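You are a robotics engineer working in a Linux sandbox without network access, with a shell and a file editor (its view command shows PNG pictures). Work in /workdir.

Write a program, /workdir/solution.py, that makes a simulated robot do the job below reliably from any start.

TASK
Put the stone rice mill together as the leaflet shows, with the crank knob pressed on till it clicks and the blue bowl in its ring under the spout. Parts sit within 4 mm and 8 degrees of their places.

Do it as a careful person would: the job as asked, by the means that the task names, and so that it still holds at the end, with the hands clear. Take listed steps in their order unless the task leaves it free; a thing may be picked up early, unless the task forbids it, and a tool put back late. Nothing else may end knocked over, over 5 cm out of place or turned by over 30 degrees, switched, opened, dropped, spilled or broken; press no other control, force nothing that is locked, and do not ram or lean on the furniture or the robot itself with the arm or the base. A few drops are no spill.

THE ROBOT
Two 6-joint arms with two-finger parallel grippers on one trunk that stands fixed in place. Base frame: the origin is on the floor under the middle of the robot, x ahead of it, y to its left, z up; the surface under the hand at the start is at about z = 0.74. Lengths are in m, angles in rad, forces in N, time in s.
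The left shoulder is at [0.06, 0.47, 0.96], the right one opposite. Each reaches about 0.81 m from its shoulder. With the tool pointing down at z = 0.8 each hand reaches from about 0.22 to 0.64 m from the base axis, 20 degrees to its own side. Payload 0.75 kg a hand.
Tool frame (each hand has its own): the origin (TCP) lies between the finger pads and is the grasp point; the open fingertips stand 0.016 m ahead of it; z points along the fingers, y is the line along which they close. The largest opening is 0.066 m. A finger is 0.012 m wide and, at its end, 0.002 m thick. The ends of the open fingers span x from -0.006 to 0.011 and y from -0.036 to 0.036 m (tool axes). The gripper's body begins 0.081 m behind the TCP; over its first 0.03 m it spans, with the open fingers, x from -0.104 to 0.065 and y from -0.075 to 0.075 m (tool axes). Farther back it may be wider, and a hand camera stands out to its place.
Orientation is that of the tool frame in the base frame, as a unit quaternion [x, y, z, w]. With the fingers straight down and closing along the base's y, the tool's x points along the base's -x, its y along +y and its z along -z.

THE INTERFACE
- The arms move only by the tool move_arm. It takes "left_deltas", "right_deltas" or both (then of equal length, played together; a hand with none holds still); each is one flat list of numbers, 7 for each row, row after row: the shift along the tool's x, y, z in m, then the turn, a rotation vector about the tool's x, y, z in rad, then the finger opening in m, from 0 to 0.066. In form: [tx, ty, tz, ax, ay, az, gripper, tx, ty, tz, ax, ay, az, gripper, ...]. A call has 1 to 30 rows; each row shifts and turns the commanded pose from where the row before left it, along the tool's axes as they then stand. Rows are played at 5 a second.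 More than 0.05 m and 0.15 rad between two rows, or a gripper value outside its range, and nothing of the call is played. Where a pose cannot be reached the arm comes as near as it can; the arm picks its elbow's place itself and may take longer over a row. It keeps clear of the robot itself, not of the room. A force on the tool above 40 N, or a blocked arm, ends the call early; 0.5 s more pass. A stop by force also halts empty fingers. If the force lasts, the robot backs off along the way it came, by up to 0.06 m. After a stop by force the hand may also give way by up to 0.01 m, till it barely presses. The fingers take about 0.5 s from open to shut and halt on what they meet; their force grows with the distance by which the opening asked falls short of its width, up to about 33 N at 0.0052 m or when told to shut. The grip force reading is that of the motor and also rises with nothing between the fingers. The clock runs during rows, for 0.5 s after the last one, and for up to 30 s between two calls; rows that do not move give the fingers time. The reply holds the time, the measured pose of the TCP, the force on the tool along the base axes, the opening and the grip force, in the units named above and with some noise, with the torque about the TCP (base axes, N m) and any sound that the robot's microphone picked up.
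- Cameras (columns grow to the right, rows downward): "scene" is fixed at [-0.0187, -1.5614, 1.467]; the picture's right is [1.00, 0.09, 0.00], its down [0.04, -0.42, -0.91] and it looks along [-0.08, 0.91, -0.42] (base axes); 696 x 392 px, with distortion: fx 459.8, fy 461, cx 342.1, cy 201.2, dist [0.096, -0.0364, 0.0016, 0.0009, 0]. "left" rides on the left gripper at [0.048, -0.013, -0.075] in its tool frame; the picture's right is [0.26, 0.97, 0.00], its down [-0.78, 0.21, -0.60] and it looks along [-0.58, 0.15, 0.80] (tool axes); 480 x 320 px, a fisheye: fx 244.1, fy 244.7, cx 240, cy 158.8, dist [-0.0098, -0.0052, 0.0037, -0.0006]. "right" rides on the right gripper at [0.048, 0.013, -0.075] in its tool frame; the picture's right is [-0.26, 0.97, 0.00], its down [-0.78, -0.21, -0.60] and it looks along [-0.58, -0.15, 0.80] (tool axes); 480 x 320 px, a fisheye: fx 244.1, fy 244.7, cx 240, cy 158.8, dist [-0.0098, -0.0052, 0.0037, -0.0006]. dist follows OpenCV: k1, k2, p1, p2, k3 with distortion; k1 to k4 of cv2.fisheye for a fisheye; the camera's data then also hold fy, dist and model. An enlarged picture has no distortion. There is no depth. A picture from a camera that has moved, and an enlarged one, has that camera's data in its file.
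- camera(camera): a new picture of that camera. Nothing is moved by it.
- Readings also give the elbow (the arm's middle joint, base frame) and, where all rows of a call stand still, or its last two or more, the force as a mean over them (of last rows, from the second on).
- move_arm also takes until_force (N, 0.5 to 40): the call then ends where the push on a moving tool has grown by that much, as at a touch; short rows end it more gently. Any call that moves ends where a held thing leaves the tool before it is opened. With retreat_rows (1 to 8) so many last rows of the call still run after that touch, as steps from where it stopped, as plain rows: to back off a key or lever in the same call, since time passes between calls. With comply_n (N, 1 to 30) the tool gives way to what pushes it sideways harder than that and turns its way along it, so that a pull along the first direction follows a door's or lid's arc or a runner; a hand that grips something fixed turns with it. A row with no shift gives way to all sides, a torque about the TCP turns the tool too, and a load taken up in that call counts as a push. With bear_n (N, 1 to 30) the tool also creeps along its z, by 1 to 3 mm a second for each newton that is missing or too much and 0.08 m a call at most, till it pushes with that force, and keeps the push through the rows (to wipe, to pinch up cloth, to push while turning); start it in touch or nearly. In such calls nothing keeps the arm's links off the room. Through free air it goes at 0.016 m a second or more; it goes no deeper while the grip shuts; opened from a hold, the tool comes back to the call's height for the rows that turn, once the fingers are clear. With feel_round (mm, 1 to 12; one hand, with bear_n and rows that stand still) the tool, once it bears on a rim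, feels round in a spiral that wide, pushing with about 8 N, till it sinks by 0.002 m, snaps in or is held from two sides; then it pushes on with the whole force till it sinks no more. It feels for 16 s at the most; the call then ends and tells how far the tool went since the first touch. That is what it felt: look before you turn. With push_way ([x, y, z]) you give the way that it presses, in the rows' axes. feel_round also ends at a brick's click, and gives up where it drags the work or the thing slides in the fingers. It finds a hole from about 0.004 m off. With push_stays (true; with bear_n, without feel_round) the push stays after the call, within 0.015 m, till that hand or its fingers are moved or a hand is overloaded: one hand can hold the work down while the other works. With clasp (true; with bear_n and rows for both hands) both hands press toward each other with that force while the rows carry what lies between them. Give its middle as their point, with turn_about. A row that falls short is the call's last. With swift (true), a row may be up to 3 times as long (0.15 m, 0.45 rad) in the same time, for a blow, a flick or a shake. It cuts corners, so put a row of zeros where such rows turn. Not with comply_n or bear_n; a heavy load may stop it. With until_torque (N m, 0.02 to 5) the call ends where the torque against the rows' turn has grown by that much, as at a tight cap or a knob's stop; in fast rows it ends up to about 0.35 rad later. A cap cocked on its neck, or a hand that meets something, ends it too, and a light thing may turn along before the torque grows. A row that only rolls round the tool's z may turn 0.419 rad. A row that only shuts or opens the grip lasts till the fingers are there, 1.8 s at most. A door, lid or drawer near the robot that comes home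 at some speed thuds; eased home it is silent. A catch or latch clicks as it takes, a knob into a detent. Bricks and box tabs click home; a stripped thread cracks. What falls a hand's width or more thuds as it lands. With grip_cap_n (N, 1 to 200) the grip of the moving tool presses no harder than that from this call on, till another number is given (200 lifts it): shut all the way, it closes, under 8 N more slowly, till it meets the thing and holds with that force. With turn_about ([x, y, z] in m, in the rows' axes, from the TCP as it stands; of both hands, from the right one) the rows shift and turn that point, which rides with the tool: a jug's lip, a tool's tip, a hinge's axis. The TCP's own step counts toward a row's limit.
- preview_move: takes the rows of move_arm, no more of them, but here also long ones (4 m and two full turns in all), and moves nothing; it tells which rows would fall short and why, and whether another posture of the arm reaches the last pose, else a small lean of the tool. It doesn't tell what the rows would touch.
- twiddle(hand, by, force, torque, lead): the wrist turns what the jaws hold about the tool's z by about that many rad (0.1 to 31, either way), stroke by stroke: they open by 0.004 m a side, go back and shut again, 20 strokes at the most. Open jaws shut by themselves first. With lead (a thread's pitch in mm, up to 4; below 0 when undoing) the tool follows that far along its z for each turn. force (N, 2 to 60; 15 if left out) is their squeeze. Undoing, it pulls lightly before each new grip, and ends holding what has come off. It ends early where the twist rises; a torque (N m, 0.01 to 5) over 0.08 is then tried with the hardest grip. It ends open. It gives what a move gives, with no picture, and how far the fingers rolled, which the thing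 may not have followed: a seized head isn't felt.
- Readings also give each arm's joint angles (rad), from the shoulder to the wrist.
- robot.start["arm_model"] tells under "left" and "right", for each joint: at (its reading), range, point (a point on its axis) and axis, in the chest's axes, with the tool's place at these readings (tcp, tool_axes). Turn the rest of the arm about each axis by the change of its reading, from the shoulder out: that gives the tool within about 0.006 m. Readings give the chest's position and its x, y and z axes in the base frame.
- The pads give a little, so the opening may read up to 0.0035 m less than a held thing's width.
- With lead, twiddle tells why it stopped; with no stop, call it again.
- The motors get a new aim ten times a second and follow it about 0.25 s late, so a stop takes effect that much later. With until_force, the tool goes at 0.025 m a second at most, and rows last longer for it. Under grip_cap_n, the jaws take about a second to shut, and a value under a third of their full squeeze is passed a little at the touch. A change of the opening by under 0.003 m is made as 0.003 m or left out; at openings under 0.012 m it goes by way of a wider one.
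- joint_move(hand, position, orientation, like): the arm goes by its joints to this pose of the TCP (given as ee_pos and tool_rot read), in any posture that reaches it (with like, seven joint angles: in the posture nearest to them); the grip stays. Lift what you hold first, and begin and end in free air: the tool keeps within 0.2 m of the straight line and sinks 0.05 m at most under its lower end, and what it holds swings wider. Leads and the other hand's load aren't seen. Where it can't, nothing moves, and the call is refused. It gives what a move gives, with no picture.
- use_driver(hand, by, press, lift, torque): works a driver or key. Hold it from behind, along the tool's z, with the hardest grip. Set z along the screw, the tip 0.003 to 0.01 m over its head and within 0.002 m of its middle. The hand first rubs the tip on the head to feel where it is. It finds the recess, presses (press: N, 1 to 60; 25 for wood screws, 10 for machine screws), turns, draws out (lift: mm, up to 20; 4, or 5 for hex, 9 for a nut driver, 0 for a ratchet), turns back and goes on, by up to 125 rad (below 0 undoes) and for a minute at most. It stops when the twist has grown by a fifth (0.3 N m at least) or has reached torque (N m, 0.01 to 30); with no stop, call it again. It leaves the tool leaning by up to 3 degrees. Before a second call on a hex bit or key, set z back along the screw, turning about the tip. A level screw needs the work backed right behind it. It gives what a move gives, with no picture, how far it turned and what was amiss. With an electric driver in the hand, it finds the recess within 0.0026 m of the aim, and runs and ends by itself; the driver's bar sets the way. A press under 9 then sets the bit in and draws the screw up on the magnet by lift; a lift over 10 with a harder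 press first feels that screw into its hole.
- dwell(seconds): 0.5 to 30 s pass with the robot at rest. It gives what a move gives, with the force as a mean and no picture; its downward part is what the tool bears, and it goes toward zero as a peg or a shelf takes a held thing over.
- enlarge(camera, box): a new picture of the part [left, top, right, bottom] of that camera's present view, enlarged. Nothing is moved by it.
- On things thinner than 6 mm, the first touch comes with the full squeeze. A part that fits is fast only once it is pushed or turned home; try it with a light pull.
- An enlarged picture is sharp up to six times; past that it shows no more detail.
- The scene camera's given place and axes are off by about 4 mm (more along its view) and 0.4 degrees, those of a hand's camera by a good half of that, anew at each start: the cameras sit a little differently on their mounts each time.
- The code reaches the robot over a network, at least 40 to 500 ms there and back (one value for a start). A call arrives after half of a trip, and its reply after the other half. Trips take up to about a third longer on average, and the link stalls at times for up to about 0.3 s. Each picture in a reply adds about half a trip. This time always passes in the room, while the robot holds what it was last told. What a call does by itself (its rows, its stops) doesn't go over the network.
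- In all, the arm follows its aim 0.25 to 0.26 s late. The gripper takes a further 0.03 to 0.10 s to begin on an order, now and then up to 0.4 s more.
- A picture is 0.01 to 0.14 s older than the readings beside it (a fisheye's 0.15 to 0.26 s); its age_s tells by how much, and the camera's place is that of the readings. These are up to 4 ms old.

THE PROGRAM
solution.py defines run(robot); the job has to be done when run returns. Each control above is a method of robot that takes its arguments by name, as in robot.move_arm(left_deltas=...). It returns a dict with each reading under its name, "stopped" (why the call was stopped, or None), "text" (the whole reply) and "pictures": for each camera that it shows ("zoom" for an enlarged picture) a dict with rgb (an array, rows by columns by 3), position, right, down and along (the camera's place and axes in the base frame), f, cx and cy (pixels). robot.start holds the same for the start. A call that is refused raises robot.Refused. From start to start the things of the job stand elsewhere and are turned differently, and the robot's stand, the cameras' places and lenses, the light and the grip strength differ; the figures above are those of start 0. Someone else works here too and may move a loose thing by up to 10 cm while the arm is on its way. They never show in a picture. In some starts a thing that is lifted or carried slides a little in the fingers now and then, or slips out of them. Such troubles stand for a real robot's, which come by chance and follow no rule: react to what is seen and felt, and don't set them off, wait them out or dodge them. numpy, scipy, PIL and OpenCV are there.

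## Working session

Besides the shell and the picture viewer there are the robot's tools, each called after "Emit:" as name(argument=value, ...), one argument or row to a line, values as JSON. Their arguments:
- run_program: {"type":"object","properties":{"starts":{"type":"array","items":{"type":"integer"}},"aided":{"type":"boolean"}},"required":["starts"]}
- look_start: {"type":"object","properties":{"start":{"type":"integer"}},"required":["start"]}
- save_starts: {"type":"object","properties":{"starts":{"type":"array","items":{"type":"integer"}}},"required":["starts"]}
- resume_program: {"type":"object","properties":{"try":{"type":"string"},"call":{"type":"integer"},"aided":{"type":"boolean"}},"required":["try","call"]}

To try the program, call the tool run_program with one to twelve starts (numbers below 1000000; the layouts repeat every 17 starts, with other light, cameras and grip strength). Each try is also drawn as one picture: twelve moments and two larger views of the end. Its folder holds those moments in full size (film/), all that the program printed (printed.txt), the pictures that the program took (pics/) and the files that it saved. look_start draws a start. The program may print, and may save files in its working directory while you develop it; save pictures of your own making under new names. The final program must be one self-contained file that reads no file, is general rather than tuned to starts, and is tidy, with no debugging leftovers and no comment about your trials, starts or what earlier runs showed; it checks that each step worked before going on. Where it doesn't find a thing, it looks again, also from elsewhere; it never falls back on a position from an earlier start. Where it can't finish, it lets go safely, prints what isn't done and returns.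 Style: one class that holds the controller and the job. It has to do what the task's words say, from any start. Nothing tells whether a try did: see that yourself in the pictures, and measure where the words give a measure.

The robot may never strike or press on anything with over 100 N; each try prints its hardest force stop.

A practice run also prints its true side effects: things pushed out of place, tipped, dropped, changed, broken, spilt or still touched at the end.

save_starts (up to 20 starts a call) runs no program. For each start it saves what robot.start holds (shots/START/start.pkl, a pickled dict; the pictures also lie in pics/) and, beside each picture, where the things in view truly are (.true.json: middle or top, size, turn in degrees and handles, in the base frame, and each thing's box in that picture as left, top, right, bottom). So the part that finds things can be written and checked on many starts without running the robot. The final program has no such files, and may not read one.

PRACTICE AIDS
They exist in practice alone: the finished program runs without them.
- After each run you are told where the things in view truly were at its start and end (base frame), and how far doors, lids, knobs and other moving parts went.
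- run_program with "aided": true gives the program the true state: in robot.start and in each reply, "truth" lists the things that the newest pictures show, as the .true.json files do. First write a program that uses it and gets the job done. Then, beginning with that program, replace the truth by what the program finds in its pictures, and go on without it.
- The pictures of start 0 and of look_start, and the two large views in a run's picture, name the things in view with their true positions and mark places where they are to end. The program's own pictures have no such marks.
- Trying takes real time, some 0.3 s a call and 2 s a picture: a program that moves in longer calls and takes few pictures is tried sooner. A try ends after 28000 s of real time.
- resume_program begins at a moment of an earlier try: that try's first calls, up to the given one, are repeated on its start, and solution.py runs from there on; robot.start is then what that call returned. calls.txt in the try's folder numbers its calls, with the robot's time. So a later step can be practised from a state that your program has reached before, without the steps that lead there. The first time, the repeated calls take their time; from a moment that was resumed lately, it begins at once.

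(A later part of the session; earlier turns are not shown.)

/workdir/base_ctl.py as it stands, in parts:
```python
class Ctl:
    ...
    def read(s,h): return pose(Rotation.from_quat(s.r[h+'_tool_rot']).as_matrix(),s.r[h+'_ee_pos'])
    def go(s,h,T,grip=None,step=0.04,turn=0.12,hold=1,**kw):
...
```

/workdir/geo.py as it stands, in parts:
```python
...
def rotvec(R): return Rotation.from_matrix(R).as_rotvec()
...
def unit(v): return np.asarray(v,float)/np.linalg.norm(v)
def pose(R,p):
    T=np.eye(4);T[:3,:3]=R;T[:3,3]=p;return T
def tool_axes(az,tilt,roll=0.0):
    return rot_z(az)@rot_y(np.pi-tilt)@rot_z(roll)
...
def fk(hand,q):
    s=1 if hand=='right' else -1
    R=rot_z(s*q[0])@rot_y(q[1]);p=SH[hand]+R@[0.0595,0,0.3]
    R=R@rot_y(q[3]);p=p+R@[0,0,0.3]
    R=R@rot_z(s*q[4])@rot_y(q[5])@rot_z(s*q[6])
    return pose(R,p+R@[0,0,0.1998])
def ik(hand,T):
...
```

```bash
cd /workdir; cat > exp3.py <<'E'
OFF={'right':np.radians([-.37,.03,0,-.27,1.75,.07,1.42]),'left':np.radians([.93,.23,0,.35,-2.97,-.99,1.36])}
def run(robot):
    c=Ctl(robot);rng=np.random.default_rng(1);f=open('out.txt','w');np.set_printoptions(precision=1,suppress=True,linewidth=200)
    def P(*a): print(*a,file=f,flush=True)
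    park={'left':pose(tool_axes(0,0),[0.3,0.5,1.05]),'right':pose(tool_axes(0,0),[0.3,-0.5,1.05])}
    for h in park: c.go(h,park[h],0.0)
    h='right'
    def err(T): M=c.read(h);return (M[:3,3]-T[:3,3])*1e3,rotvec(M[:3,:3]@T[:3,:3].T)*1e3,(np.array(c.r[h+'_joint angles'])-ik(h,T))[[0,1,3,4,5,6]]*1e3
    def up(T,d): U=T.copy();U[2,3]+=d;return U
    T=pose(tool_axes(0.78,0.6),[0.47,-0.07,0.91]);c.go(h,up(T,0.05));c.go(h,T)
    P('a');
    for i in range(5): c.r.update(robot.dwell(seconds=0.5));P(*err(T))
    P('b')
    c.go(h,up(T,0.04))
    for i in range(16): U=up(T,0.03-i*0.002);c.go(h,U,hold=0);P(*err(U))
    P('c')
    for i in range(8): c.go(h,up(T,0.04));c.go(h,T,step=0.004 if i<4 else 0.02);P(*err(T))
    P('d')
    for k in range(3):
        G=T.copy();G[:3,3]+=rng.normal(0,0.004,3);c.go(h,up(G,0.03));c.go(h,G);P(*err(G))
        for i in range(6):
            q=ik(h,c.cmd[h])+ik(h,G)-ik(h,c.read(h));c.go(h,fk(h,q));P('   ',*err(G))
    P('e')
    c.go(h,up(T,0.03));c.go(h,T)
    for i in range(24): U=up(T,-0.016-i*0.002);c.go(h,U,hold=2);P(round(U[2,3],4),c.r[h+'_ee_pos'],c.r[h+'_mean force'])
    c.go(h,T);P(*err(T))
    R=c.cmd[h][:3,:3];d=R.T@[0,0,-0.004]
    r=robot.move_arm(right_deltas=[*d,0,0,0,0.]*15,until_force=5);c.r.update(r);P({k:v for k,v in r.items() if not k.startswith(('left','chest','truth','text'))})
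    for i in range(2): c.r.update(robot.dwell(seconds=0.5));P(c.r[h+'_ee_pos'],c.r[h+'_mean force'])
    c.r.update(robot.move_arm(right_deltas=[*(-d*5),0,0,0,0.]*2+[0]*7));P('up40',c.r[h+'_ee_pos'])
    c.r.update(robot.move_arm(right_deltas=[*(d*5),0,0,0,0.]*1+[0]*7));P('down20',c.r[h+'_ee_pos'])
    for kw in(dict(bear_n=5),dict(bear_n=15),dict(bear_n=8,feel_round=4)):
        r=robot.move_arm(right_deltas=[0,0,0,0,0,0,0.]*12,push_way=[float(x) for x in unit(d)],**kw);c.r.update(r);P(kw,{k:v for k,v in r.items() if not k.startswith(('left','chest','truth','text'))})
    c.r.update(robot.dwell(seconds=0.5));P(c.r[h+'_ee_pos'],c.r[h+'_mean force'])
    c.r.update(robot.move_arm(right_deltas=[*(-d*5),0,0,0,0.]*2+[0]*7));P('up40',c.r[h+'_ee_pos'],c.r[h+'_tool_rot'])
    c.r.update(robot.move_arm(right_deltas=[*(d*5),0,0,0,0.]*1+[0]*7));P('down20',c.r[h+'_ee_pos'])
E
cat geo.py base_ctl.py exp3.py > solution.py
```

```text
(no output)
```

Emit:
run_program(
  starts=[0],
)

```text
start 0: the program ran to its end; ended at 157 s after 104 calls; force stops 0; side effects: none; picture: runs/007_start0/film.png
truly, at the start (base frame, m): mill base middle [0.482, -0.097, 0.808], turned -89.0 degrees; pivot peg middle [0.476, -0.524, 0.748], turned -7.0 degrees; bronze bush middle [0.401, -0.327, 0.761], turned -45.0 degrees; top stone middle [0.43, 0.173, 0.782], turned 87.0 degrees; crank pin middle [0.274, -0.318, 0.797], turned 160.0 degrees; crank grip middle [0.323, 0.091, 0.779], turned -126.0 degrees; rice hopper middle [0.516, -0.376, 0.785], turned 49.0 degrees; small blue bowl middle [0.304, -0.102, 0.773], turned -178.0 degrees; crank knob middle [0.311, 0.319, 0.762], turned 133.0 degrees; mill board middle [0.441, -0.071, 0.753], turned -89.0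 degrees
truly, at the end (base frame, m): mill base middle [0.482, -0.097, 0.808], turned -89.0 degrees; pivot peg middle [0.476, -0.524, 0.748], turned -7.0 degrees; bronze bush middle [0.402, -0.327, 0.761], turned -45.0 degrees; top stone middle [0.43, 0.174, 0.782], turned 87.0 degrees; crank pin middle [0.274, -0.318, 0.797], turned 160.0 degrees; crank grip middle [0.323, 0.092, 0.779], turned -126.0 degrees; rice hopper middle [0.516, -0.376, 0.785], turned 49.0 degrees; small blue bowl middle [0.304, -0.102, 0.773], turned -178.0 degrees; crank knob middle [0.311, 0.319, 0.762], turned 133.0 degrees; mill board middle [0.441, -0.071, 0.753], turned -89.0 degrees; mill leaflet middle [0.793, 0.146, 0.873], turned -82.0 degrees
```

```bash
cd /workdir; cat runs/007_start0/out.txt
```

```text
a
[1.9 0.3 3.4] [ 2.8 -6.8 -2.7] [-0.3 -1.9 -7.9 -9.6  3.1  8.4]
[2.  0.2 3. ] [ 2.8 -6.8 -2.7] [-0.3 -1.9 -7.9 -9.6  3.1  8.4]
[1.8 0.2 2.6] [ 0.1 -5.2 -3.8] [-0.3  0.1 -7.9 -9.6  3.1  8.4]
[1.6 0.  2.3] [ 0.1 -5.2 -3.8] [-0.3  0.1 -5.9 -9.6  3.1  8.4]
[ 1.5 -0.1  2. ] [ 0.1 -5.2 -3.8] [-0.3  0.1 -5.9 -9.6  3.1  8.4]
b
[ 0.8  0.  -5.7] [-9.5  6.6 -3. ] [-0.3 13.  -7.  -8.4  6.5  9. ]
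[ 0.8  0.  -4.2] [-8.5  4.3 -2.5] [-0.3 10.6 -7.3 -8.5  7.1  9.1]
[ 1.1  0.2 -2. ] [-7.3  2.7 -4.5] [ -0.3   8.2 -10.5  -8.6   8.7   9.2]
[1.4 0.3 0. ] [-3.8 -0.6 -3.6] [ -0.3   5.8 -11.6  -8.6   9.2   9.3]
[1.4 0.4 1.4] [-3.8 -0.6 -3.6] [ -0.3   3.3 -11.8  -8.7  12.8   9.3]
[2.  0.9 3.7] [-0.6 -3.4 -3.5] [ -0.3   0.8 -14.8  -8.8  11.4   9.4]
[1.8 0.8 4.5] [ 2.8 -6.8 -2.7] [ -0.3  -1.7 -11.8  -8.8   7.9   9.5]
[2.  1.  4.8] [ 2.8 -6.8 -2.7] [ -0.3  -2.3 -11.8  -8.9   8.4   9.6]
[1.7 1.  4.2] [ 2.8 -6.8 -2.7] [-0.3 -1.8 -9.7 -9.   6.9  9.7]
[1.6 0.6 4.2] [ 2.8 -6.8 -2.7] [-0.3 -2.5 -8.6 -9.1  7.4  9.8]
[1.5 0.7 3.3] [-3.6 -2.6 -2.1] [ -0.3  -0.1 -11.4  -9.2  10.9   5.9]
[2.1 1.4 3.8] [ 0.3 -5.8 -3. ] [ -0.3   1.2 -14.2  -9.2   9.4   6. ]
[2.7 1.6 4.8] [ 1.1 -7.5 -3.3] [ -0.3  -0.5 -16.9  -9.3  11.8   8.1]
[2.2 1.4 4.4] [ 1.1 -7.5 -3.3] [ -0.3   0.7 -12.6  -9.4   8.3   8.2]
[2.  1.2 4.6] [ 1.1 -7.5 -3.3] [ -0.3  -0.  -12.3  -9.5   8.7   8.3]
[1.9 1.  5. ] [ 1.1 -7.5 -3.3] [ -0.3  -2.9 -10.9  -9.6   9.1   8.4]
c
[2.2 0.9 3.8] [ 1.1 -7.5 -3.3] [-0.3 -1.9 -8.9 -9.6  5.1  8.4]
[1.9 1.  4.5] [ 1.1 -7.5 -3.3] [ -0.3  -1.9 -10.9  -9.6   9.1   6.4]
[2.  0.9 3.9] [ 1.1 -7.5 -3.3] [-0.3 -1.9 -8.9 -9.6  5.1  8.4]
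[1.7 1.  3.9] [ 1.1 -7.5 -3.3] [-0.3 -1.9 -8.9 -9.6  5.1  6.4]
[1.2 0.6 3.9] [ 1.1 -7.5 -3.3] [-0.3 -2.9 -5.9 -9.6  3.1  8.4]
[0.8 0.2 2.4] [ 2.8 -6.8 -2.7] [-0.3 -2.9 -0.9 -9.6 -1.9  8.4]
[2.2 1.1 3.9] [ 1.1 -7.5 -3.3] [ -0.3   0.1 -10.9  -9.6   7.1   8.4]
[2.8 1.8 3.5] [ 1.1 -7.5 -3.3] [ -0.3   3.1 -14.9  -9.6   7.1   6.4]
d
[2.9 0.1 0.6] [ 0.3 -5.8 -3. ] [-3.4  4.  -8.1 -6.1  1.6  0.9]
    [ 0.8 -0.2 -1.6] [-4.  -1.4  4.7] [-1.4  4.  -1.1  0.9 -1.4 -9.1]
    [-1.2 -0.6 -3.7] [-2.4  7.4 -5.1] [ 0.6  4.   3.9  0.9 -1.4  6.9]
    [-1.7 -0.8 -4. ] [-5.7  7.5 -1.2] [ 0.6  4.   3.9  2.9  1.6 -0.1]
    [-1.3 -0.9 -3.3] [-8.1  6.5  0.1] [ 0.6  4.   0.9 -1.1  6.6  0.9]
    [-1.8 -0.1 -3. ] [-4.4 10.7 -2.9] [ 0.6  4.   0.9  5.9  5.6 -0.1]
    [-0.1  1.9 -1. ] [ 3.9 -3.5 11.4] [  0.6   2.    0.9   9.9  -7.4 -16.1]
[1.9 0.1 3.7] [ 3.9 -4.3 -1.9] [-0.9 -2.8 -7.6 -1.6  6.7  1.3]
    [-0.5 -0.1 -0.5] [ 3.2 -2.5 -1.7] [ 0.1 -2.8  6.4 -4.6 -7.3  7.3]
    [-1.9 -1.4 -5.3] [-13.4   6.4   2.7] [ 0.1  4.2  4.4 -4.6  4.7 -1.7]
    [-1.1  0.4 -2.6] [-3.2  6.4 -0.8] [ 0.1  4.2 -2.6  3.4  2.7 -1.7]
    [-0.7  0.3 -2.4] [-4.6  3.2  0.9] [ 0.1  4.2 -2.6  2.4  2.7 -1.7]
    [ 0.3  0.1 -2.1] [-1.8  6.4  2.2] [ -0.9   4.2  -2.6   8.4   2.7 -10.7]
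    [ 0.9  0.8 -1. ] [4.9 0.2 3.1] [ -0.9   4.2  -2.6   8.4  -4.3 -10.7]
[0.7 2.2 2.5] [ 3.7 -7.1  2.1] [ 1.8 -0.1 -6.5 -1.9  1.   0.1]
    [-0.4 -0.1 -0.5] [-3.3  1.6 -1.1] [ 1.8  1.9 -1.5 -4.9  5.   5.1]
    [-0.1 -0.9 -1.3] [-4.1  3.4 -0.9] [-0.2  1.9  0.5 -1.9  5.   1.1]
    [ 0.3 -0.  -0.9] [ 0.4 -1.  -2.8] [-0.2  1.9  0.5  0.1 -2.   1.1]
    [ 0.2 -0.1 -1.1] [ 0.4 -1.  -2.8] [-0.2  1.9  1.5  0.1 -2.   1.1]
    [-1.8 -0.3 -2.2] [-3.9  6.9  8.5] [ -0.2   1.9   1.5  12.1   6.  -17.9]
    [-0.4 -1.  -2.2] [-4.6  3.2  0.9] [-0.2  1.9  1.5 -1.9  5.   0.1]
e
0.894 [0.4714, -0.0682, 0.8972] [1.76, 1.73, 4.3]
0.892 [0.4716, -0.0681, 0.8953] [0.61, 1.23, 4.34]
0.89 [0.4714, -0.0688, 0.8932] [1.68, 1.54, 4.63]
0.888 [0.4716, -0.0685, 0.8911] [1.56, 1.84, 4.84]
0.886 [0.4709, -0.0691, 0.8895] [1.85, 2.12, 4.66]
0.884 [0.4713, -0.0687, 0.8875] [1.12, 1.47, 4.77]
0.882 [0.4714, -0.0685, 0.8856] [1.05, 1.58, 4.36]
0.88 [0.4717, -0.0686, 0.8834] [0.94, 1.57, 4.33]
0.878 [0.4717, -0.0683, 0.8816] [1.33, 1.16, 4.68]
0.876 [0.472, -0.0682, 0.8809] [0.35, 0.2, 6.11]
0.874 [0.4723, -0.0679, 0.8809] [0.93, 0.4, 6.92]
0.872 [0.4733, -0.0672, 0.8809] [0.4, -0.07, 8.99]
0.87 [0.4737, -0.0668, 0.8809] [-1.14, -0.89, 9.55]
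0.868 [0.4742, -0.0663, 0.8809] [-3.93, -3.71, 12.12]
0.866 [0.4746, -0.0658, 0.8811] [-3.48, -3.02, 13.03]
0.864 [0.4751, -0.0654, 0.8811] [-4.01, -3.9, 14.97]
0.862 [0.4756, -0.0647, 0.8807] [-4.78, -4.11, 16.32]
0.86 [0.4761, -0.0644, 0.8808] [-4.96, -4.21, 17.19]
0.858 [0.4766, -0.0639, 0.8808] [-2.71, -2.14, 18.44]
0.856 [0.4769, -0.0637, 0.881] [-6.56, -6.07, 19.91]
0.854 [0.4774, -0.0632, 0.881] [-4.2, -3.76, 20.5]
0.852 [0.4778, -0.0626, 0.8806] [-7.53, -6.44, 22.42]
0.85 [0.4783, -0.0621, 0.8806] [-9.5, -9.0, 23.85]
0.848 [0.4788, -0.0615, 0.8807] [-8.9, -9.14, 24.61]
[ -1.1  -0.7 -17.3] [-20.9  23.2   5.1] [-0.3 31.1 -3.9  6.4  3.1 -8.6]
{'stopped': "stopped in row 3 (right hand): the force on the tool changed by as much as was asked; the commanded pose now lies on the row's line, as far along as the tool got", 'time': 124.9, 'right_ee_pos': [0.4712, -0.0689, 0.8947], 'right_tool_rot': [-0.366, 0.885, 0.11, 0.267], 'right_ft_force': [6.6, 5.5, 1.6], 'right_moment': [-0.13, 0.25, -0.01], 'right_gripper_width': 0.0, 'right_finger_force': 25.0, 'right_joint angles': [0.771, 0.497, 0.0, 1.538, 0.012, 0.522, -0.024], 'right_elbow': [0.2001, -0.334, 1.195], "right joints allow a turn about the tool's z of": [2.967, -2.967], 'stopped in row 3 (right hand)': "the force on the tool changed by as much as was asked; the commanded pose now lies on the row's line, as far along as the tool got", 'pictures': {}}
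[0.4725, -0.0698, 0.8943] [5.25, 4.89, 1.51]
[0.4724, -0.0699, 0.8942] [4.78, 3.85, 1.4]
up40 [0.4692, -0.0727, 0.9215]
down20 [0.4723, -0.0699, 0.9218]
{'bear_n': 5} {'stopped': None, 'time': 132.8, 'right_ee_pos': [0.4728, -0.0697, 0.8845], 'right_tool_rot': [-0.361, 0.884, 0.11, 0.277], 'right_ft_force': [1.6, 1.7, 4.3], 'right_mean force': [1.85, 1.6, 4.54], 'right_moment': [-0.21, 0.19, 0.03], 'right_gripper_width': 0.0, 'right_finger_force': 26.2, 'right_joint angles': [0.771, 0.51, 0.0, 1.562, -0.005, 0.464, -0.003], 'right_elbow': [0.2021, -0.3319, 1.193], "right joints allow a turn about the tool's z of": [2.967, -2.967], 'pictures': {}}
{'bear_n': 15} {'stopped': None, 'time': 135.9, 'right_ee_pos': [0.4769, -0.0657, 0.8809], 'right_tool_rot': [-0.36, 0.878, 0.117, 0.293], 'right_ft_force': [-4.1, -3.5, 17.8], 'right_mean force': [-2.57, -2.41, 14.9], 'right_moment': [-0.29, 0.27, 0.01], 'right_gripper_width': 0.0, 'right_finger_force': 25.7, 'right_joint angles': [0.771, 0.522, 0.0, 1.571, -0.005, 0.408, -0.002], 'right_elbow': [0.204, -0.33, 1.19], "right joints allow a turn about the tool's z of": [2.967, -2.967], 'pictures': {}}
{'bear_n': 8, 'feel_round': 4} {'stopped': None, 'time': 152.9, 'right_ee_pos': [0.4779, -0.0654, 0.8807], 'right_tool_rot': [-0.37, 0.876, 0.118, 0.287], 'right_ft_force': [-7.0, -8.1, 10.7], 'right_mean force': [-0.36, -0.28, 11.14], 'right_moment': [0.07, -0.22, 0.02], 'right_gripper_width': 0.0, 'right_finger_force': 25.4, 'right_joint angles': [0.764, 0.527, 0.0, 1.555, 0.037, 0.429, -0.066], 'right_elbow': [0.206, -0.3299, 1.1889], "right joints allow a turn about the tool's z of": [2.967, -2.967], 'the right tool went since the first touch': [0.0011, 0.0003, 0.0001], 'pictures': {}}
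[0.4779, -0.0654, 0.8806] [-6.7, -6.85, 10.67]
up40 [0.4703, -0.069, 0.8901] [-0.365, 0.888, 0.104, 0.261]
down20 [0.4737, -0.0656, 0.8907]
```

```bash
cd /workdir
cat > t9.py <<'E'
from geo import *
import pickle
np.set_printoptions(precision=2,suppress=True,linewidth=170)
J=[0,1,3,4,5,6]
for run in('005_start0','005_start4','006_start0'):
  L=pickle.load(open(f'runs/{run}/log.pkl','rb'))
  for h in('left','right'):
    D=[];Tq=[]
    for p in L:
        if p['cam']!=h or 'model' in p: continue
        S=p['state'];Tr=pose(Rotation.from_quat(S[h+'_tool_rot']).as_matrix(),S[h+'_ee_pos']);q=ik(h,Tr);dq=(q-ik(h,p['cmd'][h]))[J]
        Jm=np.zeros((6,6))
        for k,j in enumerate(J):
            e=np.zeros(7);e[j]=1e-5;T2=fk(h,q+e);T1=fk(h,q);Jm[:3,k]=(T2-T1)[:3,3]/1e-5;Jm[3:,k]=rotvec(T2[:3,:3]@T1[:3,:3].T)/1e-5
        D.append(dq);Tq.append(Jm.T@np.r_[S[h+'_ft_force'],S[h+'_moment']])
    D=np.array(D);Tq=np.array(Tq)
    print(run,h,'K',np.array([np.polyfit(D[:,k],Tq[:,k],1)[0] for k in range(6)]),'corr',np.array([np.corrcoef(D[:,k],Tq[:,k])[0,1] for k in range(6)]),'tau sd',Tq.std(0),'\n   dq lo/hi',np.percentile(D,10,0)*1e3,np.percentile(D,90,0)*1e3)
E
python3 t9.py
```

```text
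005_start0 left K [ 43.96 -14.41 439.34   8.62   0.27   0.35] corr [ 0.17 -0.16  0.8   0.19  0.    0.02] tau sd [0.73 1.13 3.66 0.21 2.74 0.06] 
   dq lo/hi [ -5.51 -13.14  -0.64  -0.9   -9.28  -6.36] [ 0.75 15.48 15.85 11.15  2.83  4.54]
005_start0 right K [-15.07  49.98 404.13  -0.23  54.41   2.02] corr [-0.06  0.35  0.82 -0.01  0.1   0.19] tau sd [0.57 1.4  3.26 0.26 2.03 0.06] 
   dq lo/hi [-1.81 -4.31 -9.18 -8.69 -4.08 -6.39] [ 3.33 18.95  8.67  6.96  3.49  7.96]
005_start4 left K [ 72.12 -13.52 351.41  -5.5   38.67   1.83] corr [ 0.27 -0.14  0.83 -0.17  0.07  0.35] tau sd [0.68 0.96 3.23 0.25 2.13 0.04] 
   dq lo/hi [ -4.57 -11.62  -3.26   2.33  -5.17 -14.18] [ 0.1   9.63 15.53 18.34  5.05  5.31]
005_start4 right K [-16.59  16.29  63.9    0.29 -21.63  -3.65] corr [-0.04  0.13  0.32  0.01 -0.07 -0.54] tau sd [0.71 1.55 3.07 0.21 2.36 0.05] 
   dq lo/hi [ -2.03  -1.87 -16.86  -9.83  -3.98 -13.02] [ 2.61 26.86  4.59  4.21 15.5   8.08]
006_start0 left K [ 10.37  59.33 172.23   3.98 -14.14   0.74] corr [ 0.28  0.58  0.45  0.4  -0.06  0.17] tau sd [0.23 0.96 1.94 0.14 1.34 0.06] 
   dq lo/hi [-12.53  -9.46  -6.08  -2.05  -7.06 -27.5 ] [ 5.19 13.04  5.57 33.11  5.89  6.29]
006_start0 right K [  0.68  13.83  32.02  -7.42 -38.02  -0.28] corr [ 0.01  0.23  0.28 -0.28 -0.28 -0.05] tau sd [0.42 0.89 2.02 0.2  1.34 0.05] 
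   dq lo/hi [ -6.33  -7.05 -11.8   -5.98  -1.37 -12.23] [ 6.53 23.25  4.71 14.59  9.08  8.69]
```

```bash
cd /workdir && ls && cat geo.py && cat base_ctl.py
```

```text
base_ctl.py
exp1.py
exp2.py
exp3.py
geo.py
kin0.py
mont.py
pics
runs
shapefit.py
shots
show_truth.py
solution.py
start0
t1.py
t2.py
t3.py
t4.py
t5.py
t6.py
t7.py
t8.py
t9.py
vis0.py
import numpy as np
from scipy.spatial.transform import Rotation

def rot(v): return Rotation.from_rotvec(v).as_matrix()
def rotvec(R): return Rotation.from_matrix(R).as_rotvec()
def rot_z(a): return rot([0,0,a])
def rot_y(a): return rot([0,a,0])
def unit(v): return np.asarray(v,float)/np.linalg.norm(v)
def pose(R,p):
    T=np.eye(4);T[:3,:3]=R;T[:3,3]=p;return T
def tool_axes(az,tilt,roll=0.0):
    return rot_z(az)@rot_y(np.pi-tilt)@rot_z(roll)
SH={'left':np.array([0.06,0.47,0.96]),'right':np.array([0.06,-0.47,0.96])}
UP=np.hypot(0.0595,0.3);UPA=np.arctan2(0.0595,0.3)
def fk(hand,q):
    s=1 if hand=='right' else -1
    R=rot_z(s*q[0])@rot_y(q[1]);p=SH[hand]+R@[0.0595,0,0.3]
    R=R@rot_y(q[3]);p=p+R@[0,0,0.3]
    R=R@rot_z(s*q[4])@rot_y(q[5])@rot_z(s*q[6])
    return pose(R,p+R@[0,0,0.1998])
def ik(hand,T):
    s=1 if hand=='right' else -1
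    w=T[:3,3]-0.1998*T[:3,2]-SH[hand]
    d=np.linalg.norm(w)
    c=(d*d-UP*UP-0.09)/(2*UP*0.3)
    if abs(c)>1: return None
    bend=np.arccos(c);q0=np.arctan2(w[1],w[0])
    q1=np.arctan2(np.hypot(w[0],w[1]),w[2])-np.arctan2(0.3*np.sin(bend),UP+0.3*c)-UPA
    q3=bend+UPA
    M=(rot_z(q0)@rot_y(q1+q3)).T@T[:3,:3]
    q5=np.arccos(np.clip(M[2,2],-1,1));q4=np.arctan2(M[1,2],M[0,2]);q6=np.arctan2(M[2,1],-M[2,0])
    return np.array([s*q0,q1,0,q3,s*q4,q5,s*q6])
class Ctl:
    def __init__(s,robot):
        s.robot=robot;s.r=dict(robot.start);s.log=[]
        s.cmd={h:s.read(h) for h in('left','right')};s.grip={h:s.r[h+'_gripper_width'] for h in s.cmd}
    def read(s,h): return pose(Rotation.from_quat(s.r[h+'_tool_rot']).as_matrix(),s.r[h+'_ee_pos'])
    def go(s,h,T,grip=None,step=0.04,turn=0.12,hold=1,**kw):
        if grip is not None: s.grip[h]=grip
        A=s.cmd[h];dp=T[:3,3]-A[:3,3];w=rotvec(A[:3,:3].T@T[:3,:3])
        n=max(1,int(np.ceil(max(np.linalg.norm(dp)/step,np.linalg.norm(w)/turn))))
        rows=[[*((A[:3,:3]@rot(w*i/n)).T@dp/n),*(w/n),s.grip[h]] for i in range(n)]+[[0]*6+[s.grip[h]]]*hold
        for i in range(0,len(rows),30):
            s.r.update(s.robot.move_arm(**{h+'_deltas':[float(x) for r in rows[i:i+30] for x in r]},**kw))
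            if s.r['stopped']: print('stopped',s.r['stopped']);break
        s.cmd[h]=T.copy()
    def pic(s,cam,box=None,tag=''):
        r=s.robot.camera(camera=cam) if box is None else s.robot.enlarge(camera=cam,box=[int(b) for b in box])
        p=dict(r['pictures'][cam if box is None else 'zoom']);p['cam']=cam;p['tag']=tag
        p['state']={k:v for k,v in s.r.items() if k not in('pictures','text','arm_model')};p['cmd']={h:s.cmd[h].copy() for h in s.cmd}
        s.log.append(p);return p
    def dump(s):
        import pickle;pickle.dump(s.log,open('log.pkl','wb'))
```

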